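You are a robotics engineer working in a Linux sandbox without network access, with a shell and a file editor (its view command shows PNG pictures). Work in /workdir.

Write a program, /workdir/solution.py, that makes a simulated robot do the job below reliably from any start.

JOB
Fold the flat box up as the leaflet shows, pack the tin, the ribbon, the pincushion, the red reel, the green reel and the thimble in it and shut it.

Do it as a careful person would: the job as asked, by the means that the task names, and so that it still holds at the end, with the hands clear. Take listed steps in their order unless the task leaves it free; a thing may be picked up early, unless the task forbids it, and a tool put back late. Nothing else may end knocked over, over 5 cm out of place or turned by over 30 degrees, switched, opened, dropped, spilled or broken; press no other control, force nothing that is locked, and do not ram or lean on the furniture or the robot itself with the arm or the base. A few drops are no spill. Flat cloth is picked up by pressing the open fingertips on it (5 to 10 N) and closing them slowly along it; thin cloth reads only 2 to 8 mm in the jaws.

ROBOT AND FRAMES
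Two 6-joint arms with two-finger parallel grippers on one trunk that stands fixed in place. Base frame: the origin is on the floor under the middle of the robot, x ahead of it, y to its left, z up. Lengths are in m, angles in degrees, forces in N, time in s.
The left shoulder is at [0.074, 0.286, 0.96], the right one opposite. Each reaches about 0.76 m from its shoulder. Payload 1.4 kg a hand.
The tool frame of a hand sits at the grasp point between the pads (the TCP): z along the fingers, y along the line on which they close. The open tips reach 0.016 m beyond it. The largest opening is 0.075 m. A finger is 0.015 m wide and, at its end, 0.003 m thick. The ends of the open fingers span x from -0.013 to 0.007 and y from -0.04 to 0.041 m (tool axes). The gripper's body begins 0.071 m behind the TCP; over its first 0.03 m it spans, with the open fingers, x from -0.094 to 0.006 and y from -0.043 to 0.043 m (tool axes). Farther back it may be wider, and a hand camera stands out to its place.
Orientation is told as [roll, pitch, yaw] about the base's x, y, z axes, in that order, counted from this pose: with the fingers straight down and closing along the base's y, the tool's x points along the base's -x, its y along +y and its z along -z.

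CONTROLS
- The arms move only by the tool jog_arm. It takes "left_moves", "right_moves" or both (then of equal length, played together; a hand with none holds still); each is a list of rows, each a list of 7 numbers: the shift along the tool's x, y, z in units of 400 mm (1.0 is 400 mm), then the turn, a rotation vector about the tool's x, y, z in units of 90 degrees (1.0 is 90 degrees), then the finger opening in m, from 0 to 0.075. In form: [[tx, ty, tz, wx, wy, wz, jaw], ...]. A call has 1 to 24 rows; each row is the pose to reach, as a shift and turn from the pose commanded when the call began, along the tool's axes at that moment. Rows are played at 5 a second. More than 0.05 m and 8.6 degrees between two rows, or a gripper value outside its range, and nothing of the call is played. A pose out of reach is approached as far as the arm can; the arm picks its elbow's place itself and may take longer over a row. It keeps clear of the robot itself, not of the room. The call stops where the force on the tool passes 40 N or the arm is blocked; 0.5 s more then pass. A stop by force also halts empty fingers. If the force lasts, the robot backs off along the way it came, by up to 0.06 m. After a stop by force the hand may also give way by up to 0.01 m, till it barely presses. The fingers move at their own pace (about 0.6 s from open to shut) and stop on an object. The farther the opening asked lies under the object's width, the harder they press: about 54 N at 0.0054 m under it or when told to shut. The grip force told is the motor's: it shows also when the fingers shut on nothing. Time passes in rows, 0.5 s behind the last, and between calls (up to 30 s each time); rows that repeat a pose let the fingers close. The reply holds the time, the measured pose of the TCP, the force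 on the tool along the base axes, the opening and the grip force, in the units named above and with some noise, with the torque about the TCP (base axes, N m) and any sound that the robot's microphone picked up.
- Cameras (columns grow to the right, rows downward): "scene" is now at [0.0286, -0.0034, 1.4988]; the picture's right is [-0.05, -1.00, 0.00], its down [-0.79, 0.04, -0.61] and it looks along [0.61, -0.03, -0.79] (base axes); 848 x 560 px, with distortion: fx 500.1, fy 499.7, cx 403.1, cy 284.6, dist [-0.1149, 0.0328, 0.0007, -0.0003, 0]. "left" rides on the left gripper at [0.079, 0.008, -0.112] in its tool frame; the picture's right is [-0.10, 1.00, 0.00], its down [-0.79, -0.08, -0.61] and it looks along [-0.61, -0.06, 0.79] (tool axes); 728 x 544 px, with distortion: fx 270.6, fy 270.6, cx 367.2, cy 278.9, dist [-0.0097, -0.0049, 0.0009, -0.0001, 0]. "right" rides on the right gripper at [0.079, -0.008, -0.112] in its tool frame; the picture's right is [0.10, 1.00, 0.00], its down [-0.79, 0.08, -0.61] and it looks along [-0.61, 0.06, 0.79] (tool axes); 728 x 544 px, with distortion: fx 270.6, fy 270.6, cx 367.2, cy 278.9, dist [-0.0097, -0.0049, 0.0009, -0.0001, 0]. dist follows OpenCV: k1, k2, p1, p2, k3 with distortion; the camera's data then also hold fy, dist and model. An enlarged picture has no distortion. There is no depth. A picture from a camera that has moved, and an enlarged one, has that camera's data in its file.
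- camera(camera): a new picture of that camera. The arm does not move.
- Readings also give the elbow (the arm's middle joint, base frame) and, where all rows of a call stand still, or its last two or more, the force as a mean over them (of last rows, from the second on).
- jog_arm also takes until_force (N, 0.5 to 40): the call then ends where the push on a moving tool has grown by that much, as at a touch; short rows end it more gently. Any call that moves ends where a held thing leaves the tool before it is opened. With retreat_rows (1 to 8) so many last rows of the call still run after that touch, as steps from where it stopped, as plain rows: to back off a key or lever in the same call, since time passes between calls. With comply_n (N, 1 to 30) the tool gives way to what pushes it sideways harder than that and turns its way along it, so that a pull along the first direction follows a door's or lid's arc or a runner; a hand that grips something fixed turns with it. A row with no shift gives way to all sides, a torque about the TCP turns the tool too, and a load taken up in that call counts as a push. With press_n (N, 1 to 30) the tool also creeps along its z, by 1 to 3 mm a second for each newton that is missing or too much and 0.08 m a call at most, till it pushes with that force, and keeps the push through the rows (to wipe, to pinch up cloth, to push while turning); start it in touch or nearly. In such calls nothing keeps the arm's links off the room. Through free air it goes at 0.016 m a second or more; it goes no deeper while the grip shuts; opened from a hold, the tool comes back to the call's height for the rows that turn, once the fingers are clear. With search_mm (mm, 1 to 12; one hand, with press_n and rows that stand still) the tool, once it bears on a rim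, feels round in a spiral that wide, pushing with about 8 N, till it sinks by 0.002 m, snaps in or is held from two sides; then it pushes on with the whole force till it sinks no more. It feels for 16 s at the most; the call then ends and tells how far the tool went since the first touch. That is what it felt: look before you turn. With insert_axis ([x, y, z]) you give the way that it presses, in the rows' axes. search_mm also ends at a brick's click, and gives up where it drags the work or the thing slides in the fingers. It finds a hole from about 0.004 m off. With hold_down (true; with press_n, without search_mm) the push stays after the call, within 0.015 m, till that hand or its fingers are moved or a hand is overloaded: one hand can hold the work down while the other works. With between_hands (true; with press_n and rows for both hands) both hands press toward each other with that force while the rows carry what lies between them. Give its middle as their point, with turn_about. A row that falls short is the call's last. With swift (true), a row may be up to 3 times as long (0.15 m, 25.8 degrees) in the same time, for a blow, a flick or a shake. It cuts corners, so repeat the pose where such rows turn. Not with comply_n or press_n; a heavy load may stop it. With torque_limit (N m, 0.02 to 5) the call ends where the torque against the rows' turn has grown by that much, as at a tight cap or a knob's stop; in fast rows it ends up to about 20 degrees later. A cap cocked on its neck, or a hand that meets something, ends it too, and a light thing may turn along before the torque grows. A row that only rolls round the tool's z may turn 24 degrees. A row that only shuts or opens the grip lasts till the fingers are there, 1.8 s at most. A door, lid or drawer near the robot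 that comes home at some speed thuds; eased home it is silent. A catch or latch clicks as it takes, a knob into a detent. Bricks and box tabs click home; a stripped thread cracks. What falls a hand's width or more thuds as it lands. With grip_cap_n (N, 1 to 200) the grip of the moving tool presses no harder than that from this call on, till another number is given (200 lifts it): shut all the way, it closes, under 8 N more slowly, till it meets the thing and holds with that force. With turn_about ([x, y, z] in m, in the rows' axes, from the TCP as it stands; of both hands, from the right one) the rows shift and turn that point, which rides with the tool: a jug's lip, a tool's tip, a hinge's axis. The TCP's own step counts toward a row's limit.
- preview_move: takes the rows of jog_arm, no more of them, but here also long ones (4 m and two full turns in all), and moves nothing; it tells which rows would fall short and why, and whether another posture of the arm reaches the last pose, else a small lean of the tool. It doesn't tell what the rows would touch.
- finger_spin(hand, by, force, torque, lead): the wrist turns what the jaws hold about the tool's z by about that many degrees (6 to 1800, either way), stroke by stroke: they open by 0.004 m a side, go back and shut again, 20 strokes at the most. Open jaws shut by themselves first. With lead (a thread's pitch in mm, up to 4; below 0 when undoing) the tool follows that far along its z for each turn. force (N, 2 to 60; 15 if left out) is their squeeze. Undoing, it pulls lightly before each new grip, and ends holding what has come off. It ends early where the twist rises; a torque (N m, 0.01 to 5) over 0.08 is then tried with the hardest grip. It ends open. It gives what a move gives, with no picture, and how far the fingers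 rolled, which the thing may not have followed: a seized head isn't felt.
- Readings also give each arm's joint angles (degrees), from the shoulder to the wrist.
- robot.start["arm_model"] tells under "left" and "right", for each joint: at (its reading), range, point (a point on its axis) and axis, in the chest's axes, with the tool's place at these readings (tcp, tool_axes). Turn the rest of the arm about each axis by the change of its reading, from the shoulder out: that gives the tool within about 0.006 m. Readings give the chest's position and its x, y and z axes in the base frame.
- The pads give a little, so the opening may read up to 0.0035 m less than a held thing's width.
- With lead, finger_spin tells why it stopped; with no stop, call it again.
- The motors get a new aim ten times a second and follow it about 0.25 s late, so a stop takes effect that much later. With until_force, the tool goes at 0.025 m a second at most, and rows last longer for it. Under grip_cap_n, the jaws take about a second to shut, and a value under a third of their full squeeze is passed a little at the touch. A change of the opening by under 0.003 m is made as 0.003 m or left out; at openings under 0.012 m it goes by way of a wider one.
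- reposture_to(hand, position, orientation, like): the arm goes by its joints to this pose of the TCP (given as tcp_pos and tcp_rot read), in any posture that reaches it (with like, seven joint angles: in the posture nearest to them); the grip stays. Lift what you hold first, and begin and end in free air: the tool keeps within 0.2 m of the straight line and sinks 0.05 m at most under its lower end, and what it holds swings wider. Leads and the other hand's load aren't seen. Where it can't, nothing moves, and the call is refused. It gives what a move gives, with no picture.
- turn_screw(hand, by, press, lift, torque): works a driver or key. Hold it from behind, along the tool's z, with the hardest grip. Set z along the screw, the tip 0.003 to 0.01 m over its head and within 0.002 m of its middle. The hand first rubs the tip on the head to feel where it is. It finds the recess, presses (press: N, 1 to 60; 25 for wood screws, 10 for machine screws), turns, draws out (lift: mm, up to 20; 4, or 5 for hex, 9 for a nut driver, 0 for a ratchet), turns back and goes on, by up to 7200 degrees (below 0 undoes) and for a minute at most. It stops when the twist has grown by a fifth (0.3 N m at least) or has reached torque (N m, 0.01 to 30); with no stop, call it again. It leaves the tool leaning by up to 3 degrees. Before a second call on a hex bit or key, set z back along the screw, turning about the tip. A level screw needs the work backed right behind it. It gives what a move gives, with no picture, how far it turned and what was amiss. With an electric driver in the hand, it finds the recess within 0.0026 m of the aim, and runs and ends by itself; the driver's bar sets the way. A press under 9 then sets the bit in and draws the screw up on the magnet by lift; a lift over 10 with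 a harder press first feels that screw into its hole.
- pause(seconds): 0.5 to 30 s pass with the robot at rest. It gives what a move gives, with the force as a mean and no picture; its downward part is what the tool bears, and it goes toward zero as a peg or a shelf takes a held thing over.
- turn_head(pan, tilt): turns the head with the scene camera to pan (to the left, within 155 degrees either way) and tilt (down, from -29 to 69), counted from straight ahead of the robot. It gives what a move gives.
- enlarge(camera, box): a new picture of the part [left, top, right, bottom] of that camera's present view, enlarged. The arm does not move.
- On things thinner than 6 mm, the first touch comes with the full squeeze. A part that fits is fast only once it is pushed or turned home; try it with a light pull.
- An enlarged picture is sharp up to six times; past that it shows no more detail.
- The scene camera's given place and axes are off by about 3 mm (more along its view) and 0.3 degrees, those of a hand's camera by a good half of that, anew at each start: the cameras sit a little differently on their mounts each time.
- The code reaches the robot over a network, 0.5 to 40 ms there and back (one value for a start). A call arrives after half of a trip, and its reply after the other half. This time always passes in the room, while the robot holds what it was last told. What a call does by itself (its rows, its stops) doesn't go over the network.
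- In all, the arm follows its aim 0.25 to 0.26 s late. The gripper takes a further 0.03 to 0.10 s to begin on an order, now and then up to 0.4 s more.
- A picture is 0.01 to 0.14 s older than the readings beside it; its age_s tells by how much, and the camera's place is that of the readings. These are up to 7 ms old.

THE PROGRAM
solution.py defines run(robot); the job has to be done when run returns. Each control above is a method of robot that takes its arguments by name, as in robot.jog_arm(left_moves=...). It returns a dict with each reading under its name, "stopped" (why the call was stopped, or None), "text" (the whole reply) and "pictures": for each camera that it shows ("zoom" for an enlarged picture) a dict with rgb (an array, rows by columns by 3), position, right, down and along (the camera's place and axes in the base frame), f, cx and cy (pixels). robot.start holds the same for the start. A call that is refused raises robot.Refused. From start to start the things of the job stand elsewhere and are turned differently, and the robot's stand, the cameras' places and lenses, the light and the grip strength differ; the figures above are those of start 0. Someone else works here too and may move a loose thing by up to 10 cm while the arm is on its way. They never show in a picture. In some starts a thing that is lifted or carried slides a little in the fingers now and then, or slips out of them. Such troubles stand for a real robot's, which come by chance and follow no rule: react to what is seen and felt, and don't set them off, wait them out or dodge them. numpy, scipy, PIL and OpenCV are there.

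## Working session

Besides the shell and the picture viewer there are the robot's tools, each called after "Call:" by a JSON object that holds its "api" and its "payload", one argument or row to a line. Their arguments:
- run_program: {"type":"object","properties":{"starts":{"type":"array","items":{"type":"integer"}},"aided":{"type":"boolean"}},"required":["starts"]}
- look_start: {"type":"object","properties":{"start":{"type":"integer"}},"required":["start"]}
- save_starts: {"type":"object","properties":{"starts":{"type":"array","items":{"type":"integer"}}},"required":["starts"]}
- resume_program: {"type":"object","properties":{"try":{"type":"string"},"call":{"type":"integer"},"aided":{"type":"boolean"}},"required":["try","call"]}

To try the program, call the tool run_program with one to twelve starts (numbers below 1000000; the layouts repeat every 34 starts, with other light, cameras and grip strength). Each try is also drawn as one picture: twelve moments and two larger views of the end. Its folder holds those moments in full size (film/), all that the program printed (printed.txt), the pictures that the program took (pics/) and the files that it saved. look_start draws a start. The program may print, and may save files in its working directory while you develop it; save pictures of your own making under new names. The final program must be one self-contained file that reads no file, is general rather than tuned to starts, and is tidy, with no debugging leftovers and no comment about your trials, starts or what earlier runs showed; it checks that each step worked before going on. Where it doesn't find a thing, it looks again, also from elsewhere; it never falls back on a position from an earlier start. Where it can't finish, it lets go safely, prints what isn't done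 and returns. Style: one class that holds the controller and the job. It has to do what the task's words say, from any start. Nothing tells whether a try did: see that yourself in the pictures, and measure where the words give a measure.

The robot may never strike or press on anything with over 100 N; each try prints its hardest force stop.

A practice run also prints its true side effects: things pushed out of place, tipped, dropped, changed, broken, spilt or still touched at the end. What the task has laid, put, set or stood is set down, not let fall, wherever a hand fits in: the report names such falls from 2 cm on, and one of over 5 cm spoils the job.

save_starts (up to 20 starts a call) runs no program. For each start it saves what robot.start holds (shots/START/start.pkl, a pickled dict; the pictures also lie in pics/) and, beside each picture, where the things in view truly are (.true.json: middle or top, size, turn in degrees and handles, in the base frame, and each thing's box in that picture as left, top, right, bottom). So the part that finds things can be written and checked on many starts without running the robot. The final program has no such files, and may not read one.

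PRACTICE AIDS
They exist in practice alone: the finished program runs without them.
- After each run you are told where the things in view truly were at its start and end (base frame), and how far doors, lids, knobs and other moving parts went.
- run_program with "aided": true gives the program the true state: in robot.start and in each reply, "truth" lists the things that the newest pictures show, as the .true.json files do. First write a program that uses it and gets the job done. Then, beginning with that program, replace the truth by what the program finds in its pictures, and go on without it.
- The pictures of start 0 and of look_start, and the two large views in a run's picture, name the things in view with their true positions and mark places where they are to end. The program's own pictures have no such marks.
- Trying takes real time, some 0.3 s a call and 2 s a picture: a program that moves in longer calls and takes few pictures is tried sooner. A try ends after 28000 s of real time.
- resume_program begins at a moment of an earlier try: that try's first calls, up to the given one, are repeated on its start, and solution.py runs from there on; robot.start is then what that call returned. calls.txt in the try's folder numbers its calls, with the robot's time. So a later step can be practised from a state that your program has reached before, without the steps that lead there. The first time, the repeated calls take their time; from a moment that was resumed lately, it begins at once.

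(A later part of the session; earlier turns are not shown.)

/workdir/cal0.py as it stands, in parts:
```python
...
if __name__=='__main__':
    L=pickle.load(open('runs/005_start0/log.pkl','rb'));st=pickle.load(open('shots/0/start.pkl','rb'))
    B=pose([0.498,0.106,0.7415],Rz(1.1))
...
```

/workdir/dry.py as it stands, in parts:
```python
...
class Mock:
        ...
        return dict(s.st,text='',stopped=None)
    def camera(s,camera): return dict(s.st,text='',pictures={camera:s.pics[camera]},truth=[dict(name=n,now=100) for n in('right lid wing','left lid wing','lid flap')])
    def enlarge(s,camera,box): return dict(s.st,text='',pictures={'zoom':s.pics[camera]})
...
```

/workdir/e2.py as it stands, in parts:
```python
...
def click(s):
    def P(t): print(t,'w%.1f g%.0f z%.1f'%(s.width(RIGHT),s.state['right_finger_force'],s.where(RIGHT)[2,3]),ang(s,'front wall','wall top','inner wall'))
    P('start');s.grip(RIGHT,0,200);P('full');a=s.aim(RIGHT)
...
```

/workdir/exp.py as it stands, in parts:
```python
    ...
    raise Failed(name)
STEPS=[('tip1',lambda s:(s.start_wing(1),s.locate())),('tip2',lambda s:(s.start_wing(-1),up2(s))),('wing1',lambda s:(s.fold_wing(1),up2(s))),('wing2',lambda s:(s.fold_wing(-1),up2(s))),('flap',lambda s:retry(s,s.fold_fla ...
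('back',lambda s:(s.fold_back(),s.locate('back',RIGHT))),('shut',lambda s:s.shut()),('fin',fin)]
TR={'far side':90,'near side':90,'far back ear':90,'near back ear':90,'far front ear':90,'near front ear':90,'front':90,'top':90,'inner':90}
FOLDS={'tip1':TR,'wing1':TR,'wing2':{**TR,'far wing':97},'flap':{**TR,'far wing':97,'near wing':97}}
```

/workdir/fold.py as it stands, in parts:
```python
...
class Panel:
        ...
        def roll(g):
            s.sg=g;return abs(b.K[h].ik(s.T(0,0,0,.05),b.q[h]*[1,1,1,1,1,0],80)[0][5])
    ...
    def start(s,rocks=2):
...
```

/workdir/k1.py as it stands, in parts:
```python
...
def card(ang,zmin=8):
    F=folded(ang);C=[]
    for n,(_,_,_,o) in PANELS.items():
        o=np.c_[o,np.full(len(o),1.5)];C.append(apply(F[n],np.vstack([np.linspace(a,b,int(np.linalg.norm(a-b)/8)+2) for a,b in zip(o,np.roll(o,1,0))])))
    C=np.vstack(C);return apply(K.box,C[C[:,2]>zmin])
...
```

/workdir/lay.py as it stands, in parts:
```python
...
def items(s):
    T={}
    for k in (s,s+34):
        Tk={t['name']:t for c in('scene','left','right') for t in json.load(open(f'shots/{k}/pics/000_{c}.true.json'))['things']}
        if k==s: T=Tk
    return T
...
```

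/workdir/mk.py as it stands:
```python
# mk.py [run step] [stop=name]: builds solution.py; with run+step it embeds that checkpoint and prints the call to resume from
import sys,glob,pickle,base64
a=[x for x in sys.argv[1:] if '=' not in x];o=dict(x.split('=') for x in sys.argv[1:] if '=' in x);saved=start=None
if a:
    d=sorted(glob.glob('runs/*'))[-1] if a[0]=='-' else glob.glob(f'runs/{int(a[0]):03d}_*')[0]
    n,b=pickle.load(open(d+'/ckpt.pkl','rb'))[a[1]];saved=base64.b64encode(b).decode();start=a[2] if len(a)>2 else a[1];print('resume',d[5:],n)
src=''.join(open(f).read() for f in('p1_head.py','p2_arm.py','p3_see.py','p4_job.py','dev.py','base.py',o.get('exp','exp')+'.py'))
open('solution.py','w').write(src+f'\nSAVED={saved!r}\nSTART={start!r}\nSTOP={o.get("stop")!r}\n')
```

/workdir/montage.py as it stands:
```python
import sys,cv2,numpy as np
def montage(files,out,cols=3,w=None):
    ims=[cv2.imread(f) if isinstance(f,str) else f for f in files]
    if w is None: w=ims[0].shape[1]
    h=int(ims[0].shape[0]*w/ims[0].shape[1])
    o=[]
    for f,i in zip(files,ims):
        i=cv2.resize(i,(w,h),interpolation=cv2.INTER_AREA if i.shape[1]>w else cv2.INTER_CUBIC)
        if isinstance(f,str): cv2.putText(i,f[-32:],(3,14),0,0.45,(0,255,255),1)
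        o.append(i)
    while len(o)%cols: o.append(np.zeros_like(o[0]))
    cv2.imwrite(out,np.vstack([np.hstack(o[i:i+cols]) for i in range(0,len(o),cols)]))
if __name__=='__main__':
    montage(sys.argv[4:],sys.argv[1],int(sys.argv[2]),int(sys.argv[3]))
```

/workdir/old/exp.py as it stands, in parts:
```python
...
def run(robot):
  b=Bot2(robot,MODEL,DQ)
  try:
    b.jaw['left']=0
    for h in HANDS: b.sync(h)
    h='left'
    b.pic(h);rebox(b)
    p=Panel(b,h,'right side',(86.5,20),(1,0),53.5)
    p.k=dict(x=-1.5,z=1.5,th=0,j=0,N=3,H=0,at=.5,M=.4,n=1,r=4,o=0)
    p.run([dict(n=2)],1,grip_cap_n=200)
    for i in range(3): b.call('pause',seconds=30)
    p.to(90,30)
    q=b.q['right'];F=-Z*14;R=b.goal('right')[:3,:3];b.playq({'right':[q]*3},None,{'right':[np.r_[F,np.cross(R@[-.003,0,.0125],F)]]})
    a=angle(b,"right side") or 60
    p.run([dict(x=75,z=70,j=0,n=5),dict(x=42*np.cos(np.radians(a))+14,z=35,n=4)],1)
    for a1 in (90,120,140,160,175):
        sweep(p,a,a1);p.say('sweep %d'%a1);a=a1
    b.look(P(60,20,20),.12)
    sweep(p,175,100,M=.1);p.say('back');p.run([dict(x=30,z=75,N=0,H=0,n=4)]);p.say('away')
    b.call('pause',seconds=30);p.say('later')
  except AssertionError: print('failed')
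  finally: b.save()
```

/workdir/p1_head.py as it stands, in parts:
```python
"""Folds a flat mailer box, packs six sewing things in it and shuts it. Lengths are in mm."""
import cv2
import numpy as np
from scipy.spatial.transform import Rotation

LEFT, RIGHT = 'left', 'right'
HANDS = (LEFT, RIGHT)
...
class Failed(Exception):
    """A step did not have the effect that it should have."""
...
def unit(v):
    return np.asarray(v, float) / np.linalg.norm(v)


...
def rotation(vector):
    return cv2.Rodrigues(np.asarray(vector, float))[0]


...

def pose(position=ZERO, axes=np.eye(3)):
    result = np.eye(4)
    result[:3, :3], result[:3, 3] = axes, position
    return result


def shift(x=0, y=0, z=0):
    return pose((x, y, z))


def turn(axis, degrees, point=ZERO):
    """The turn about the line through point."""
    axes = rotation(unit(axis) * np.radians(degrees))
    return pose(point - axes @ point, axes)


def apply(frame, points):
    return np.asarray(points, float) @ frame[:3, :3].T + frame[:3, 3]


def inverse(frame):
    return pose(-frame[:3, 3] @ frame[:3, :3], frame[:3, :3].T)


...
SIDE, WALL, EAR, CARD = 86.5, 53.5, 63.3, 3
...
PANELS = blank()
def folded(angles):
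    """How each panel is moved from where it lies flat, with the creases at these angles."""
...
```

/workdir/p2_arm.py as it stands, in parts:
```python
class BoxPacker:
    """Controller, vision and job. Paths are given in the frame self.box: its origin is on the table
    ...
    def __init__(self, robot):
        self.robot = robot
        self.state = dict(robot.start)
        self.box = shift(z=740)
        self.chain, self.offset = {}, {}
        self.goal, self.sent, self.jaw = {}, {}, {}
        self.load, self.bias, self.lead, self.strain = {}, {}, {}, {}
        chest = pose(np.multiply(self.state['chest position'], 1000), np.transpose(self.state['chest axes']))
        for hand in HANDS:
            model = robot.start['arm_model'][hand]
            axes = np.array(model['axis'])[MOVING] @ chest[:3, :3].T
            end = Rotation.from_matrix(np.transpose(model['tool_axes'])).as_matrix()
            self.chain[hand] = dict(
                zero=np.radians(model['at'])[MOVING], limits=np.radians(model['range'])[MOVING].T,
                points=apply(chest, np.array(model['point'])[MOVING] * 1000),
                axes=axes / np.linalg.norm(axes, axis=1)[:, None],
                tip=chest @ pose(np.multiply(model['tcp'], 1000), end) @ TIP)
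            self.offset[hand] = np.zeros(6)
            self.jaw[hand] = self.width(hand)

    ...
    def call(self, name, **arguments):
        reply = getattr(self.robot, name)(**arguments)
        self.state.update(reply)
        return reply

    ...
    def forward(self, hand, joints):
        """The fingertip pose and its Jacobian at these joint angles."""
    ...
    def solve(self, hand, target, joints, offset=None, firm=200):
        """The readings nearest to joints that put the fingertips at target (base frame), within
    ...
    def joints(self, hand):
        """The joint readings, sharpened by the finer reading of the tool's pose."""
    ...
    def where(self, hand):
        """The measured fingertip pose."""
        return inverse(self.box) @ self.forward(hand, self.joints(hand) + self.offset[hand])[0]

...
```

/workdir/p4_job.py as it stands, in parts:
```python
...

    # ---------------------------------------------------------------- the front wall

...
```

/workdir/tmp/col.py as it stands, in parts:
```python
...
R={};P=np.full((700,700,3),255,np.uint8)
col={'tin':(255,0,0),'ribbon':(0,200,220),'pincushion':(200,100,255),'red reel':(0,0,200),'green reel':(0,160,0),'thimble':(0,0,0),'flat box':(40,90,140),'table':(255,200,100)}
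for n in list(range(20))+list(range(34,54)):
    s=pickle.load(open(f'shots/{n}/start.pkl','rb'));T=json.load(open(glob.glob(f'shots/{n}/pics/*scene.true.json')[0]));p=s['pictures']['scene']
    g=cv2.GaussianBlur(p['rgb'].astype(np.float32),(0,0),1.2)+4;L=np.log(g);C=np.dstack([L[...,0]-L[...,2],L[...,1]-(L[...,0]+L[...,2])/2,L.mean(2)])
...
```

View /workdir/tmp/m1.png

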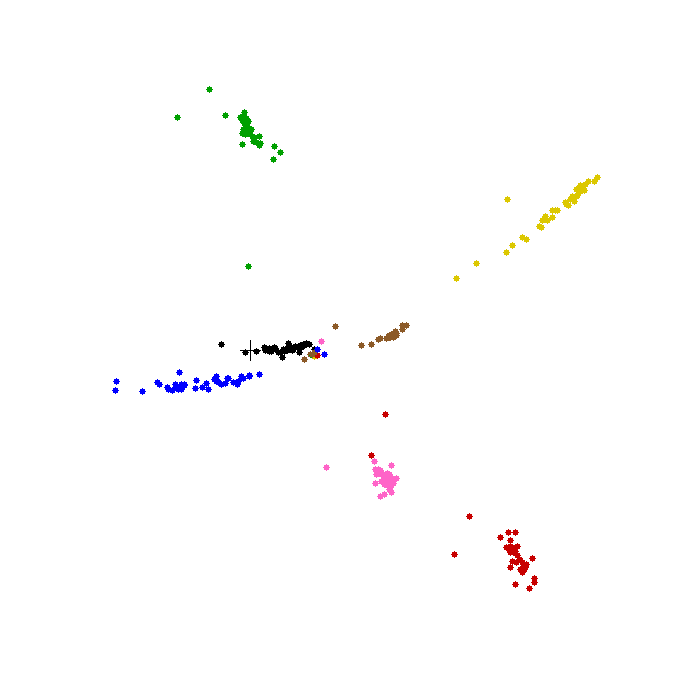

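```bash
cd /workdir && cat > p1b_pic.py <<'E'


def slab(outline):
    """Points along a panel's edges, the edges' directions, and the planes that bound the panel."""
    corners = np.c_[outline, np.zeros(len(outline))]
    points, directions = [], []
    for a, b in zip(corners, np.roll(corners, 1, 0)):
        count = int(np.linalg.norm(b - a) / 5)
        points += [a + (b - a) * (k + 0.5) / count + Z * z for k in range(count) for z in (0, CARD)]
        directions += [unit(b - a)] * 2 * count
    planes = ConvexHull(np.vstack([corners, corners + Z * CARD])).equations
    return np.array(points), np.array(directions), np.unique(planes.round(5), axis=0)


def carried(name):
    """The panel and all that hang on it."""
    return [name] + [other for child, panel in PANELS.items() if panel[0] == name for other in carried(child)]


SLABS = {name: slab(panel[3]) for name, panel in PANELS.items()}
CREASES = list(PANELS)[1:]
OWNERS = np.concatenate([[name] * len(SLABS[name][0]) for name in PANELS])


def covered(frames, eye, rays):
    """Which of the rays from the eye meet one of these panels."""
    result = np.zeros(len(rays), bool)
    for name, frame in frames.items():
        planes = SLABS[name][2] @ inverse(frame)
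        slopes = planes[:, :3] @ rays.T + 1e-12
        lengths = -(planes @ np.r_[eye, 1])[:, None] / slopes
        result |= np.where(slopes < 0, lengths, 0).max(0) < np.where(slopes > 0, lengths, np.inf).min(0)
    return result


# What is estimated from pictures, in mm and degrees: the joints' offsets, the errors of the cameras' mounts,
# the box's place and turn, and the creases' angles.
OFFSETS = {LEFT: slice(0, 6), RIGHT: slice(6, 12)}
MOUNTS = {LEFT: slice(12, 18), RIGHT: slice(18, 24), SCENE: slice(24, 30)}
PLACE, ANGLES = slice(30, 34), slice(34, 34 + len(CREASES))
DOUBT = np.r_[[2, 1.2, 1.2, 2, 1.5, 3] * 2, [1, 1, 1, 0.15, 0.15, 0.15] * 2, 3, 3, 4, 0.3, 0.3, 0.3,
              50, 50, 2, 10, [0.3] * len(CREASES)]
WOBBLE = np.array([0.7, 0.7, 0.7, 0.15, 0.15, 0.15])        # what is off anew in each picture of a hand
UNITS = np.r_[1, 1, 1, np.radians([1, 1, 1])]
TABLE = 740


def small(motion):
    return pose(motion[:3], rotation(np.radians(motion[3:])))


def pixels(view, points):
    """Where points of the camera's frame lie in the picture."""
    depth = np.maximum(points[..., 2], 1)
    x, y = points[..., 0] / depth, points[..., 1] / depth
    k1, k2, p1, p2, k3 = view.lens
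    r = np.minimum(x * x + y * y, 3)
    scale = 1 + r * (k1 + r * (k2 + r * k3)) + 2 * (p1 * y + p2 * x)
    return np.stack([x * scale + p2 * r, y * scale + p1 * r], -1) * view.focal + view.centre


def sample(image, at):
    return cv2.remap(image, np.clip(at, -9, 9999).astype(np.float32), None, cv2.INTER_LINEAR)


def colours(rgb):
    """Each pixel's warmth and greenness relative to the blue table; what speaks for card (1) or table (-1);
    and a contrast that steps up from table to card."""
    smooth = cv2.GaussianBlur(rgb.astype(np.float32), (0, 0), 1) + 2
    red, green, blue = np.log(smooth).transpose(2, 0, 1)
    warmth, greenness = red - blue, green - (red + blue) / 2
    lit = smooth.max(2) > 45
    counts, bins = np.histogram(warmth[lit], np.arange(-0.9, -0.1, 0.03))
    table = lit & (np.abs(warmth - bins[counts.argmax()]) < 0.08)
    if table.sum() < 500:
        raise Failed('the table is not in the picture')
    cast = np.median(warmth[table])
    warmth, greenness = warmth - cast, greenness - np.median(greenness[table])
    plain = (np.abs(greenness) < 0.22) & (smooth.max(2) > 22)
    evidence = plain * (1.0 * (np.abs(warmth - 0.95) < 0.33) - (np.abs(warmth) < 0.2))
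    contrast = smooth[..., 0] - np.exp(cast + 0.42) * smooth[..., 2]
    return warmth, greenness, evidence.astype(np.float32), contrast.astype(np.float32)
E
cat > p3_see.py <<'E'


    # ---------------------------------------------------------------- seeing the box

    def adopt(self, belief):
        self.belief = belief
        self.offset = {hand: np.radians(belief[OFFSETS[hand]]) for hand in HANDS}
        self.box = shift(*belief[PLACE][:3]) @ turn(Z, belief[PLACE][3])
        self.angles = dict(zip(CREASES, belief[ANGLES]))

    def suppose(self, index, value, doubt):
        """Puts a new guess in the place of an estimate."""
        self.belief[index] = value
        self.spread[index] = self.spread[:, index] = 0
        self.spread[index, index] = doubt ** 2
        self.adopt(self.belief)

    def view(self, camera, picture):
        read = pose(np.multiply(picture['position'], 1000),
                    Rotation.from_matrix(np.c_[picture['right'], picture['down'], picture['along']]).as_matrix())
        view = SimpleNamespace(camera=camera, wobble=np.zeros(6), rgb=picture['rgb'],
                               lens=np.array(picture.get('dist') or np.zeros(5)),
                               focal=np.array([picture['f'], picture.get('fy') or picture['f']]),
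                               centre=np.array([picture['cx'], picture['cy']]))
        view.joints = self.joints(camera) if camera in HANDS else None
        view.carrier = self.forward(camera, view.joints)[0] if camera in HANDS else pose(read[:3, 3])
        view.mount = inverse(view.carrier) @ read
        view.warmth, view.greenness, view.evidence, view.contrast = colours(picture['rgb'])
        return view

    def look(self, camera):
        return self.view(camera, self.call('camera', camera=camera)['pictures'][camera])

    def eye(self, view):
        """The camera's true pose in the base frame, the pose of what carries it, and that one's Jacobian."""
        carrier, jacobian = view.carrier, None
        if view.camera in HANDS:
            carrier, jacobian = self.forward(view.camera, view.joints + self.offset[view.camera])
        error = small(self.belief[MOUNTS[view.camera]] + view.wobble)
        return carrier @ error @ view.mount, carrier, jacobian

    def panels(self, **angles):
        return {name: self.box @ frame for name, frame in folded({**self.angles, **angles}).items()}

    def search(self, view, reach, turns):
        """Finds the box within reach and these turns of where it was, by its shape as seen on the table."""
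        eye, step, half = self.eye(view)[0], 3, 110

        def grid(count):
            x, y = np.meshgrid(*[np.arange(-count, count + 1) * step] * 2)
            return apply(self.box, np.dstack([x, y, 0 * x]))
        count = reach // step
        seen = sample(view.evidence, pixels(view, apply(inverse(eye), grid(half + count))))
        shape = covered(self.panels(), eye[:3, 3], grid(half).reshape(-1, 3) - eye[:3, 3])
        shape = shape.reshape(2 * half + 1, -1).astype(np.float32)
        found = []
        for angle in turns:
            turned = cv2.warpAffine(shape, cv2.getRotationMatrix2D((half, half), -float(angle), 1), shape.shape)
            _, score, _, corner = cv2.minMaxLoc(cv2.matchTemplate(seen, turned, cv2.TM_CCORR))
            found.append((score / shape.sum(), angle, corner))
        score, angle, corner = max(found)
        if score < 0.2:
            raise Failed('the box is not in the picture')
        self.belief[PLACE] = *apply(self.box, np.r_[np.subtract(corner, count) * step, 0]), self.belief[PLACE][3] + angle
        self.adopt(self.belief)

    def scan(self, views, name, angles):
        """Tries a crease at these angles and takes the one that explains the pictures best."""
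        scores, moving = np.zeros(len(angles)), carried(name)
        trials = [self.panels(**{name: angle}) for angle in angles]
        for view in views:
            eye = self.eye(view)[0]
            rows, columns = 3 * np.array(np.nonzero(view.evidence[::3, ::3]))
            flat = cv2.undistortPoints(((np.c_[columns, rows] - view.centre) / view.focal)[:, None], np.eye(3), view.lens)
            rays = np.c_[flat[:, 0], np.ones(len(rows))] @ eye[:3, :3].T
            swept = pixels(view, np.vstack([apply(inverse(eye) @ frames[other], SLABS[other][0])
                                            for frames in trials for other in moving]))
            near = np.all((np.c_[columns, rows] > swept.min(0)) & (np.c_[columns, rows] < swept.max(0)), axis=1)
            near[near] = ~covered({other: frame for other, frame in trials[0].items() if other not in moving},
                                  eye[:3, 3], rays[near])
            rays, evidence = rays[near], view.evidence[rows[near], columns[near]]
            scores += [evidence[covered({other: frames[other] for other in moving}, eye[:3, 3], rays)].sum()
                       for frames in trials]
        best = angles[np.argmax(scores - 0.15 * np.abs(angles - self.angles[name]))]
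        self.suppose(ANGLES.start + CREASES.index(name), best, 10)

    def edges(self, view, span):
        """How far the box's outline against the table lies from where it is expected, at many points, and
        how that changes with the estimates and with the picture's wobble."""
        eye, carrier, jacobian = self.eye(view)
        frames, origin = self.panels(), eye[:3, 3]
        points = np.vstack([apply(frames[name], SLABS[name][0]) for name in PANELS])
        normals = np.cross(np.vstack([SLABS[name][1] @ frames[name][:3, :3].T for name in PANELS]), points - origin)
        normals /= np.linalg.norm(normals, axis=1)[:, None]
        ahead, behind = [covered(frames, origin, points + side * normals - origin) for side in (0.3, -0.3)]
        normals[ahead] *= -1
        keep = (ahead != behind) & ~covered(frames, origin, points + 5 * normals - origin)
        points, normals, owners = points[keep], normals[keep], OWNERS[keep]
        steps = np.arange(-span - 3, span + 3.1, 0.5)
        size = np.linalg.norm(points - origin, axis=1) / view.focal[0]
        at = pixels(view, apply(inverse(eye), points[:, None] + (size[:, None] * steps)[..., None] * normals[:, None]))
        contrast, evidence = sample(view.contrast, at), sample(view.evidence, at)
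        strength = (contrast[:, 4:-8] - contrast[:, 8:-4]) * np.exp(-0.5 * (steps[6:-6] / span) ** 2 * (span > 5))
        strength *= (np.maximum(evidence[:, :-12], evidence[:, 3:-9]) > 0.5) & (evidence[:, 12:] < -0.5)
        keep = strength.max(1) > 0
        misses = (steps[6:-6][strength.argmax(1)] * size)[keep]
        points, normals, owners = points[keep], normals[keep], owners[keep]

        def levers(point):
            return np.c_[normals, np.cross(points - point, normals)]
        rows = np.zeros((len(points), len(self.belief)))
        wobble = -levers(carrier[:3, 3]) @ np.kron(np.eye(2), carrier[:3, :3]) * UNITS
        rows[:, MOUNTS[view.camera]] = wobble
        if view.camera in HANDS:
            rows[:, OFFSETS[view.camera]] = -np.radians(levers(carrier[:3, 3]) @ jacobian)
        rows[:, PLACE] = (levers(self.box[:3, 3]) * UNITS)[:, [0, 1, 2, 5]]
        for index, name in enumerate(CREASES, ANGLES.start):
            _, point, out, _ = PANELS[name]
            lever = levers(apply(frames[name], point + Z * CARD / 2))[:, 3:] @ frames[name][:3, :3] @ np.cross(out, Z)
            rows[:, index] = np.radians(lever) * np.isin(owners, carried(name))
        view.debug = at[:, len(steps) // 2], keep, misses
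        return misses, rows, wobble

    def fit(self, views, spans=(24, 14, 8, 4, 4)):
        """Updates all estimates from the pictures. Tells how many points of the outline agree with each."""
        count = len(self.belief)
        wobbles = [WOBBLE if view.camera in HANDS else WOBBLE / 10 for view in views]
        known = block_diag(np.linalg.inv(self.spread), np.diag(np.concatenate(wobbles) ** -2.0))
        first, moved = self.belief.copy(), np.zeros(len(known))
        for view in views:
            view.wobble = np.zeros(6)
        for span in spans:
            misses, rows, wobbles = zip(*[self.edges(view, span) for view in views])
            rows, all_misses = np.c_[np.vstack(rows), block_diag(*wobbles)], np.concatenate(misses)
            step = np.zeros(len(known))
            for width in np.geomspace(span, span / 5, 8):
                weighted = rows.T * (0.7 / (1 + ((all_misses - rows @ step) / width) ** 2) ** 2 * (4 / span) ** 2)
                information = known + weighted @ rows
                step = np.linalg.solve(information, weighted @ all_misses - known @ moved)
            moved += step
            self.adopt(first + moved[:count])
            for view, wobble in zip(views, moved[count:].reshape(-1, 6)):
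                view.wobble = wobble
        self.spread = np.linalg.inv(information)[:count, :count]
        return [int((np.abs(miss) < 1.5).sum()) for miss in misses]
E
python3 - <<'E'
s=open('/workdir/p1_head.py').read()
s=s.replace("import cv2\nimport numpy as np\nfrom scipy.spatial.transform import Rotation","from types import SimpleNamespace\n\nimport cv2\nimport numpy as np\nfrom scipy.linalg import block_diag\nfrom scipy.spatial import ConvexHull\nfrom scipy.spatial.transform import Rotation")
s=s.replace("LEFT, RIGHT = 'left', 'right'","LEFT, RIGHT, SCENE = 'left', 'right', 'scene'")
open('/workdir/p1_head.py','w').write(s)
s=open('/workdir/p2_arm.py').read()
s=s.replace("""        self.box = shift(z=740)
        self.chain, self.offset = {}, {}
""","""        self.belief, self.spread = np.zeros(len(DOUBT)), np.diag(DOUBT ** 2)
        self.belief[PLACE] = 420, 160, TABLE, 0
        self.adopt(self.belief)
        self.chain = {}
""").replace("            self.offset[hand] = np.zeros(6)\n","")
open('/workdir/p2_arm.py','w').write(s)
s=open('/workdir/mk.py').read()
s=s.replace("'p1_head.py','p2_arm.py'","'p1_head.py','p1b_pic.py','p2_arm.py'")
open('/workdir/mk.py','w').write(s)
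E
cat > vt.py <<'E'
# offline vision test helpers
import pickle,glob,json,time,sys
exec(''.join(open(f).read() for f in('p1_head.py','p1b_pic.py','p2_arm.py','p3_see.py','p4_job.py')))
from montage import montage
np.set_printoptions(precision=1,suppress=True,linewidth=200,legacy='1.25')
class R0:
    def __init__(s,n): s.start=pickle.load(open(f'shots/{n}/start.pkl','rb'))
def packer(n): return BoxPacker(R0(n))
def log(r): return pickle.load(open(glob.glob(f'runs/{r:03d}_*')[0]+'/log.pkl','rb'))
def lview(K,l):
    K.state.update(l['state']);return K.view(l['cam'],l['pic'])
def draw(K,v,txt='',wire=True):
    im=np.clip(255*(v.rgb[...,::-1]/255.)**.75*1.1,0,255).astype(np.uint8).copy();E=inverse(K.eye(v)[0])
    if wire:
        for n,F in K.panels().items():
            o=np.c_[PANELS[n][3],np.full(len(PANELS[n][3]),1.5)];P=apply(E@F,o)
            if P[:,2].min()>20: cv2.polylines(im,[np.round(pixels(v,P)*16).astype(np.int32)],True,(255,255,255),1,cv2.LINE_AA,4)
    if hasattr(v,'debug'):
        at,keep,miss=v.debug;m=np.full(len(at),99.);m[keep]=miss
        for u,e in zip(at,m):
            if np.abs(u).max()<3000: cv2.circle(im,tuple(np.round(u*16).astype(int).tolist()),24,(0,255,0) if abs(e)<1.5 else (0,0,255) if e<99 else (255,0,255),-1,cv2.LINE_AA,4)
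    cv2.putText(im,txt,(5,28),0,.9,(0,255,255),2);return im
NAMES={'right side':'far side','left side':'near side','back wall':'back','front wall':'front','wall top':'top','inner wall':'inner','lid':'lid','lid flap':'flap','right lid wing':'far wing','left lid wing':'near wing'}
NAMES.update({f'{a} {e} ear':f'{b} {e} ear' for a,b in(('right','far'),('left','near')) for e in('back','front')})
def truth(T):
    T={t['name']:t for t in T or []};b=T.get('flat box')
    return (np.r_[np.multiply(b['centre'][:2],1000),b['yaw']] if b else None),{NAMES[n[9:]]:t['now'] for n,t in T.items() if 'now' in t}
E
cat > tmp/t1.py <<'E'
exec(open('vt.py').read())
O=[]
for n in list(range(20))+list(range(34,54)):
    K=packer(n);P=K.state['pictures'];T,_=truth(json.load(open(f'shots/{n}/pics/000_scene.true.json'))['things'])
    t=time.time();v=K.view(SCENE,P['scene']);K.search(v,240,np.arange(-180,180,4));a=K.belief[PLACE][[0,1,3]]-T;t1=time.time()-t
    c=K.fit([v],(8,4,3));b=K.belief[PLACE][[0,1,3]]-T
    w=K.view(LEFT,P['left']);c+=K.fit([w],(40,24,14,8,4,4));e=K.belief[PLACE][[0,1,3]]-T
    print(n,a,b,e,c,np.median(np.abs(w.debug[2])).round(2),K.belief[:6],'%.1f %.1f'%(t1,time.time()-t))
    if n in(0,9,14,17,12,3): O.append(draw(K,w,str(n),0))
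montage(O,'tmp/m1.png',3,560)
E
python3 tmp/t1.py
```

```text
Traceback (most recent call last):
  File "/workdir/tmp/t1.py", line 5, in <module>
    t=time.time();v=K.view(SCENE,P['scene']);K.search(v,240,np.arange(-180,180,4));a=K.belief[PLACE][[0,1,3]]-T;t1=time.time()-t
                    ~~~~~~^^^^^^^^^^^^^^^^^^
  File "<string>", line 544, in view
ValueError: The truth value of an array with more than one element is ambiguous. Use a.any() or a.all()
```

View /workdir/tmp/m1.png

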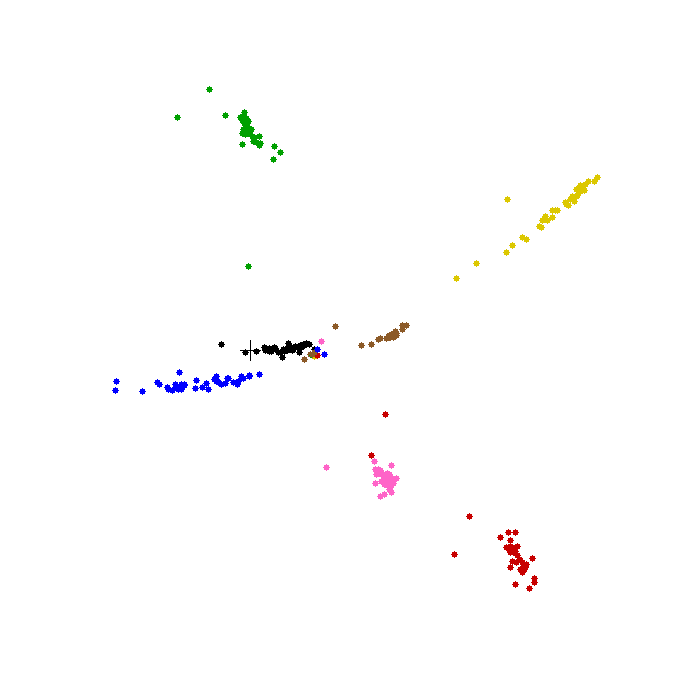

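```bash
cd /workdir && python3 - <<'E'
exec(open('vt.py').read())
for l in log(57):
    if l['cam']=='scene': print({k:v for k,v in l['pic'].items() if k!='rgb'},l['pic']['rgb'].shape)
    if l['count']>635:break
E
sed -i "s/lens=np.array(picture.get('dist') or np.zeros(5)),/lens=np.array(picture.get('dist', np.zeros(5))),/; s/picture.get('fy') or picture\['f'\]/picture.get('fy', picture['f'])/" p3_see.py; python3 tmp/t1.py
```

```text
{'position': array([0. , 0. , 1.5]), 'right': array([ 0.4, -0.9,  0. ]), 'down': array([-0.8, -0.4, -0.5]), 'along': array([ 0.4,  0.2, -0.9]), 'f': 380.1, 'cx': 403.1, 'cy': 284.6, 'fy': 379.7, 'dist': array([-0.1,  0. ,  0. , -0. ,  0. ]), 'model': 'radial', 'age_s': 0.024} (560, 848, 3)
{'position': array([0. , 0. , 1.5]), 'right': array([ 0.4, -0.9,  0. ]), 'down': array([-0.8, -0.4, -0.5]), 'along': array([ 0.4,  0.2, -0.9]), 'f': 2043.7, 'cx': 233.2, 'cy': 364.7, 'age_s': 0.031} (565, 848, 3)
0 [-3.  3. -1.] [-2.2  1.5  0. ] [ 2.5 -1.7 -0.1] [115, 194] 0.0 [ 1.1 -1.3  0.7 -0.6  1.5  4.2] 0.5 0.6
1 [-2.  5.  1.] [5.7 4.  0.3] [5.7 2.8 0.2] [208, 289] 0.0 [-2.  -0.1  0.1  0.5 -0.6  2.1] 0.4 0.6
2 [ 0. -3.  1.] [ 2.7 -4.7  0.1] [ 2.3 -4.5  0.1] [206, 266] 0.0 [ 0.3  0.3  0.1 -0.1  0.1 -1.4] 0.4 0.6Traceback (most recent call last):
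  File "/workdir/tmp/t1.py", line 5, in <module>
    t=time.time();v=K.view(SCENE,P['scene']);K.search(v,240,np.arange(-180,180,4));a=K.belief[PLACE][[0,1,3]]-T;t1=time.time()-t
                                             ~~~~~~~~^^^^^^^^^^^^^^^^^^^^^^^^^^^^^
  File "<string>", line 585, in search
Failed: the box is not in the picture
```

```bash
cd /workdir && cat > tmp/t2.py <<'E'
exec(open('vt.py').read())
O=[]
for n in (3,9,14,17):
  for c in (SCENE,LEFT,RIGHT):
    K=packer(n);P=K.state['pictures']
    try: v=K.view(c,P[c])
    except Failed: O.append(P[c]['rgb'][...,::-1].copy());continue
    im=v.rgb[...,::-1].astype(float)*.7;im[v.evidence>0,2]+=90;im[v.evidence<0,1]+=70;O.append(np.clip(im,0,255).astype(np.uint8))
montage(O,'tmp/m1.png',3,520)
E
python3 tmp/t2.py
```

```text
(no output)
```

View /workdir/tmp/m1.png

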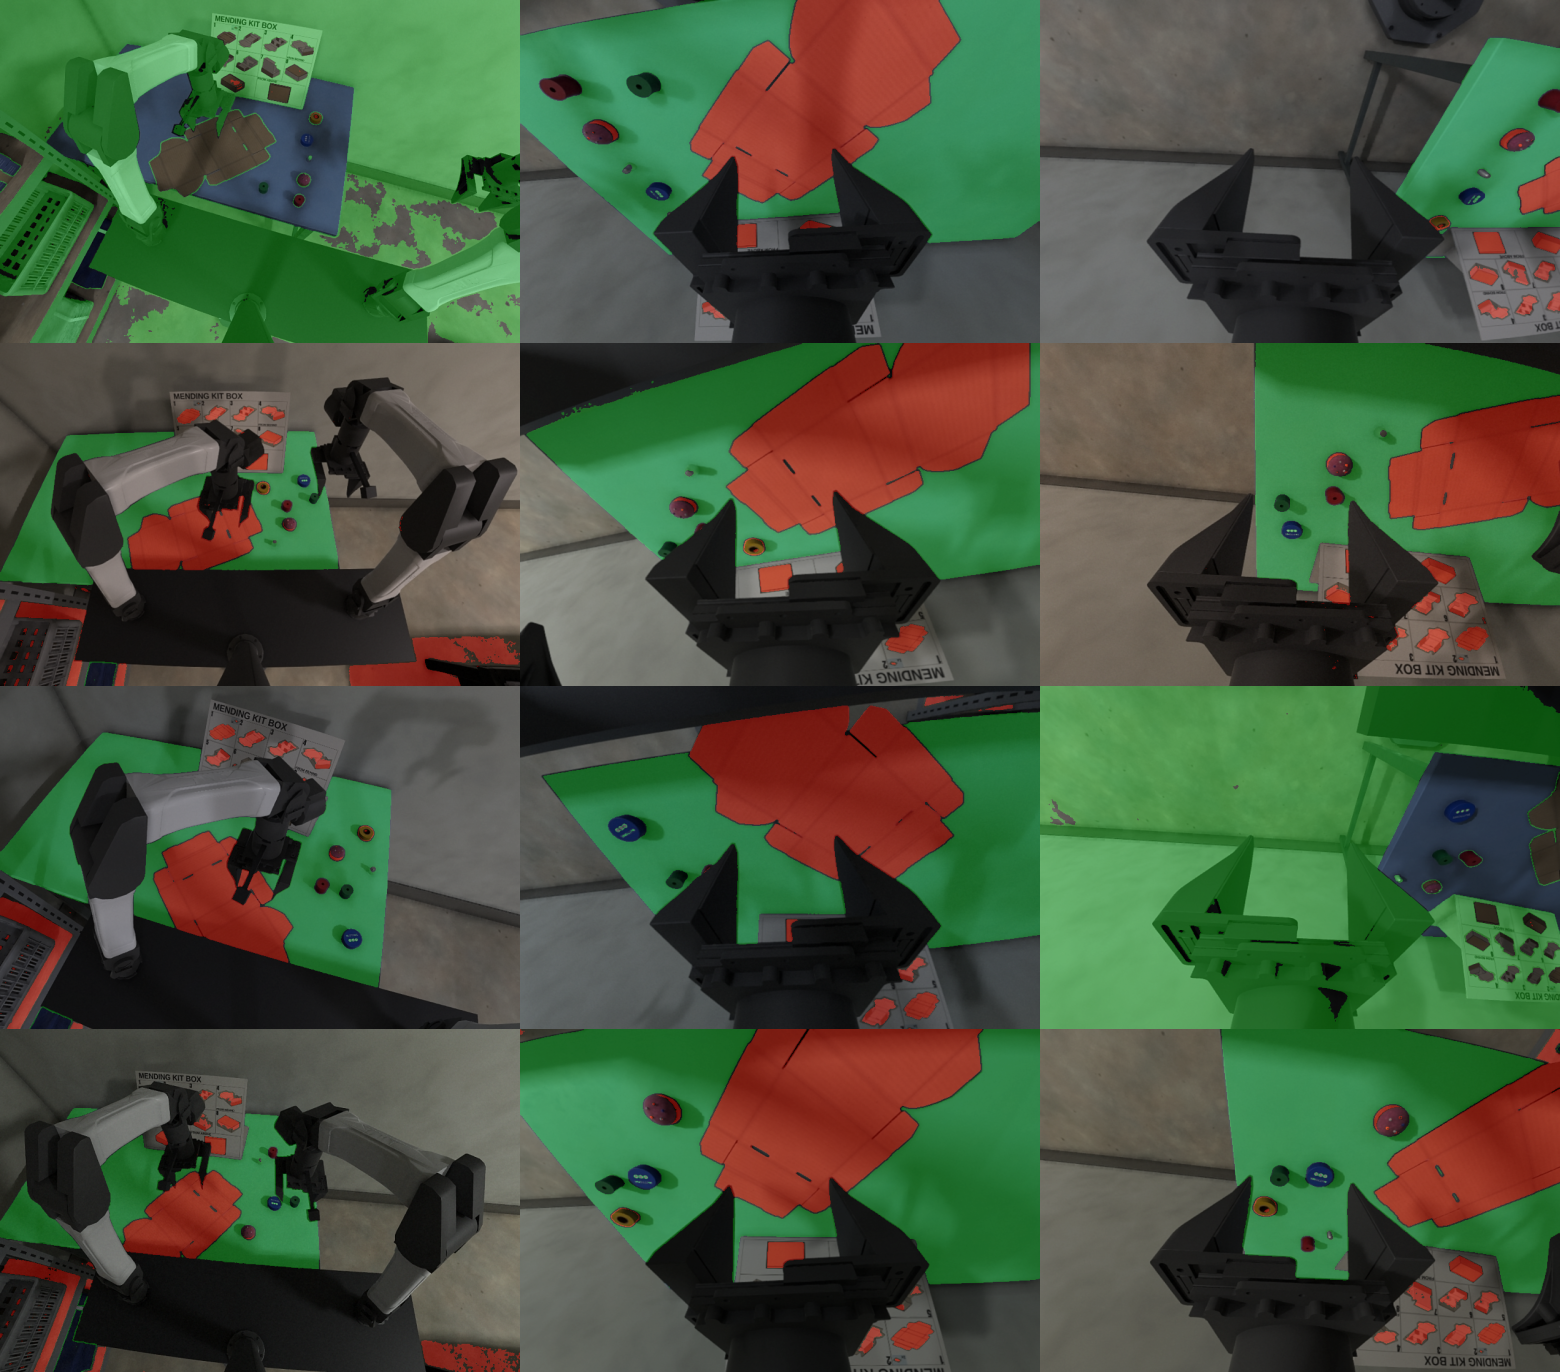

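```bash
cd /workdir && python3 - <<'E'
s=open('p1b_pic.py').read()
i=s.index('def colours(rgb)')
s=s[:i]+'''def tints(rgb):
    """The smoothed picture, and each pixel's warmth and greenness."""
    smooth = cv2.GaussianBlur(rgb.astype(np.float32), (0, 0), 1) + 2
    red, green, blue = np.log(smooth).transpose(2, 0, 1)
    return smooth, np.dstack([red - blue, green - (red + blue) / 2])


def table_tint(rgb):
    """The tint of the bluest large area."""
    smooth, tint = tints(rgb)
    tint = tint[smooth.max(2) > 45]
    warmth = np.percentile(tint[:, 0], 5)
    for _ in range(3):
        warmth, greenness = np.median(tint[np.abs(tint[:, 0] - warmth) < 0.12], axis=0)
    return np.array([warmth, greenness])


def colours(rgb, table):
    """Each pixel's tint relative to the table, what speaks for card (1) or table (-1), and a contrast
    that steps up from table to card."""
    smooth, tint = tints(rgb)
    tint -= table
    plain = (np.abs(tint[..., 1]) < 0.22) & (smooth.max(2) > 22)
    evidence = plain * (1.0 * (np.abs(tint[..., 0] - 0.95) < 0.33) - (np.abs(tint[..., 0]) < 0.2))
    contrast = smooth[..., 0] - np.exp(table[0] + 0.42) * smooth[..., 2]
    return tint, evidence.astype(np.float32), contrast.astype(np.float32)
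'''
open('p1b_pic.py','w').write(s)
s=open('p3_see.py').read()
s=s.replace("""        view.warmth, view.greenness, view.evidence, view.contrast = colours(picture['rgb'])
""","""        if camera not in self.tints:
            self.tints[camera] = table_tint(view.rgb)
        view.tint, view.evidence, view.contrast = colours(view.rgb, self.tints[camera])
""")
open('p3_see.py','w').write(s)
s=open('p2_arm.py').read()
s=s.replace("        self.chain = {}\n","        self.chain, self.tints = {}, {}\n")
open('p2_arm.py','w').write(s)
E
python3 tmp/t1.py
```

```text
0 [-3.  3. -1.] [-2.2  1.5  0. ] [ 2.5 -1.7 -0.1] [115, 194] 0.0 [ 1.1 -1.3  0.7 -0.6  1.5  4.2] 0.4 0.6
1 [-2.  5.  1.] [5.8 4.  0.3] [5.7 2.9 0.2] [208, 289] 0.0 [-2.  -0.1  0.   0.5 -0.6  2.1] 0.4 0.6
2 [ 0. -3.  1.] [ 2.7 -4.5  0.1] [ 2.2 -4.4  0.1] [206, 266] 0.0 [ 0.3  0.3  0.1 -0.1  0.1 -1.4] 0.4 0.6
3 [ 4.  1. -1.] [ 6.   5.  -0.3] [ 8.8  4.  -0.4] [208, 284] 0.0 [-0.1 -1.1  0.2 -1.8  1.   0.3] 0.4 0.6
4 [ 0. -4.  2.] [ 4.6 -1.7  0.3] [ 5.9 -2.9  0.2] [216, 234] 0.0 [-0.3 -0.1  0.4 -1.3 -1.2  2. ] 0.4 0.6
5 [-2.  1. -1.] [ 1.6 -0.9 -0.5] [ 3.1 -1.8 -0.5] [200, 292] 0.0 [ 1.7  0.1  0.7 -1.3  3.3 -2.2] 0.4 0.6
6 [ 5. -5.  1.] [10.4 -4.4  0.1] [ 6.2 -0.2  0.3] [183, 233] 0.0 [ 0.6  0.8 -1.2  0.5  3.   0.1] 0.4 0.5
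7 [ 1.  8. -2.] [ 3.7  0.6 -0.1] [ 4.1  0.8 -0.1] [212, 211] 0.0 [-0.4 -0.2 -0.  -0.1  0.6  2.1] 0.4 0.6
8 [-3.  3.  0.] [-0.4  0.1  0.3] [ 2.7 -2.9  0.2] [224, 222] 0.0 [ 0.9 -0.7  0.7 -1.   0.4  2. ] 0.4 0.6
9 [ 3.  9. -1.] [ 9.4 11.4  0.4] [ 6.2 11.5  0.5] [150, 247] 0.0 [-1.1  0.8 -0.1  0.1  1.4 -8. ] 0.4 0.5
10 [2. 0. 0.] [ 5.8 -1.3 -0.2] [ 8.2 -2.7 -0.2] [229, 301] 0.0 [ 0.8 -0.7  0.3 -1.9  0.8  0.7] 0.4 0.5
11 [-6.  3. -1.] [ 0.1 -1.4 -0. ] [ 0.2 -1.4 -0. ] [172, 271] 0.0 [ 0.5  0.   0.   0.1  1.6 -0.5] 0.4 0.5
12 [2. 5. 2.] [2.8 4.  0.2] [4.  3.5 0.2] [185, 290] 0.0 [-0.3 -0.6 -0.   0.4  0.9  2.5] 0.4 0.6
13 [-1.  1.  1.] [ 2.6  6.4 -0.1] [-1.1  7.9  0. ] [160, 200] 0.0 [-0.8  1.3 -0.1  1.5  2.2 -0.9] 0.4 0.5
14 [ 0.  3. -2.] [ 2.   1.8 -0.2] [-1.6  2.7 -0.1] [196, 151] 0.0 [-2.4  1.2  0.2  3.3  0.7 -2.9] 0.4 0.5
15 [ 1.  1. -1.] [ 3.2  1.7 -0.1] [ 3.2  1.5 -0.1] [192, 226] 0.0 [ 0.4  0.2  0.2 -0.3  1.3 -1.4] 0.4 0.5
16 [-4.  4.  1.] [ 2.3  3.8 -0.3] [ 7.7  1.3 -0.5] [205, 232] 0.0 [-0.5 -1.3  0.9 -2.9 -0.9 -1. ] 0.4 0.6
17 [6. 5. 1.] [4.  6.1 0.3] [1.5 6.3 0.3] [161, 170] 0.0 [-2.1  0.4 -0.5  1.4 -0.6  0.8] 0.4 0.5
18 [7. 1. 1.] [ 5.1  1.7 -0.4] [ 9.2 -0.3 -0.5] [148, 223] 0.0 [-0.2 -0.6  0.5 -1.2  0.2  6. ] 0.4 0.5
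19 [ 1.  3. -1.] [8.8 3.2 0.1] [8.3 3.4 0.1] [186, 197] 0.0 [-1.3  0.6  0.1 -1.   0.7  2.9] 0.4 0.5
34 [ 3. -3. -1.] [ 4.4 -2.6 -0. ] [ 6.  -3.  -0.1] [110, 200] 0.0 [ 0.3 -0.2  0.2 -1.2  1.3  3. ] 0.4 0.5
35 [7. 2. 1.] [5.5 0.1 0. ] [ 5.6 -0.8  0. ] [156, 278] 0.0 [-1.7 -0.1  0.1  0.7 -0.7  2.3] 0.4 0.5
36 [-3.  3.  1.] [-4.3 -0.4  0.8] [-2.2 -1.7  0.8] [204, 255] 0.0 [ 0.5 -0.5  0.6  0.  -0.1 -0.7] 0.4 0.6
37 [-2. -8. -1.] [ 3.5  1.4 -0.1] [ 7.1  0.3 -0.2] [184, 216] 0.0 [ 0.7 -0.7  0.5 -2.5  1.3  1.5] 0.4 0.6
38 [0. 2. 2.] [3.7 1.7 0.5] [5.6 0.2 0.4] [207, 241] 0.0 [-0.3 -0.4  0.5 -1.1 -1.   2.4] 0.4 0.5
39 [ 1.  1. -1.] [ 5.  -1.5 -0.6] [ 4.4 -1.5 -0.5] [214, 284] 0.0 [ 1.3  0.1 -0.1 -0.4  3.1 -2.7] 0.4 0.6
40 [-1.  1.  1.] [ 0.6 -2.2 -0. ] [ 1.1 -2.  -0. ] [124, 228] 0.0 [0.9 0.2 0.2 0.1 2.8 0. ] 0.4 0.6
41 [-5. -1. -2.] [ 3.7 -3.6  0. ] [ 4.1 -3.3 -0. ] [193, 194] 0.0 [ 0.  -0.2 -0.1 -0.2  0.2  2.5] 0.4 0.6
42 [ 0. -3.  0.] [ 8.4 -0.6  0.5] [ 8.8 -0.8  0.5] [199, 217] 0.0 [-0.1 -0.1 -0.1 -1.2  0.7  1.4] 0.4 0.6
43 [ 3.  6. -1.] [ 3.3  4.4 -0.1] [ 1.4  4.6 -0. ] [154, 257] 0.0 [ 0.6  0.3 -0.2  0.8  1.5 -6.7] 0.4 0.5
44 [5. 0. 0.] [ 8.8 -2.2 -0.7] [ 8.9 -1.8 -0.7] [241, 233] 0.0 [ 0.5  0.1 -0.2 -2.2  0.5 -0. ] 0.4 0.6
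45 [-3.  0. -1.] [3.8 0.6 0.1] [ 4.2 -0.3  0. ] [218, 232] 0.0 [-0.3 -0.2  0.2 -0.2  1.2 -1.1] 0.4 0.6
46 [5. 5. 2.] [8.9 2.3 0.3] [7.6 3.2 0.3] [219, 246] 0.0 [-0.8  0.3 -0.4  0.   1.3  2. ] 0.4 0.6
47 [-1.  7.  1.] [ 2.2  7.1 -0. ] [-1.1  8.2  0. ] [167, 201] 0.0 [-1.1  1.3 -0.   1.4  1.9 -1. ] 0.4 0.5
48 [ 6.  6. -2.] [ 2.5  3.2 -0.6] [ 0.1  2.5 -0.5] [194, 155] 0.0 [-2.3  1.   0.7  3.   0.6 -3.4] 0.4 0.5
49 [ 1. -5. -1.] [ 2.9 -2.1 -0.1] [ 2.4 -1.7 -0.1] [228, 284] 0.0 [ 0.5  0.2 -0.1 -0.2  1.1 -1.1] 0.4 0.5
50 [-1.  1.  1.] [2.1 4.9 0.3] [6.9 1.5 0.1] [204, 216] 0.0 [ 0.4 -1.1  1.1 -3.1 -0.2  0.8] 0.4 0.5
51 [ 0. 11.  1.] [-0.2 11.8  0.5] [-1.1 11.2  0.5] [148, 169] 0.0 [-2.   0.2 -0.   1.3 -0.5  0.7] 0.4 0.6
52 [4. 1. 1.] [ 5.3  5.7 -0.2] [ 9.5  2.8 -0.4] [220, 222] 0.0 [-1.  -0.7  1.  -1.8 -0.3  5.1] 0.4 0.6
53 [ 4.  3. -1.] [ 6.2  2.3 -0.4] [ 5.2  3.3 -0.4] [203, 212] 0.0 [-0.8  0.2 -0.3 -0.1  1.   3.1] 0.4 0.6
```

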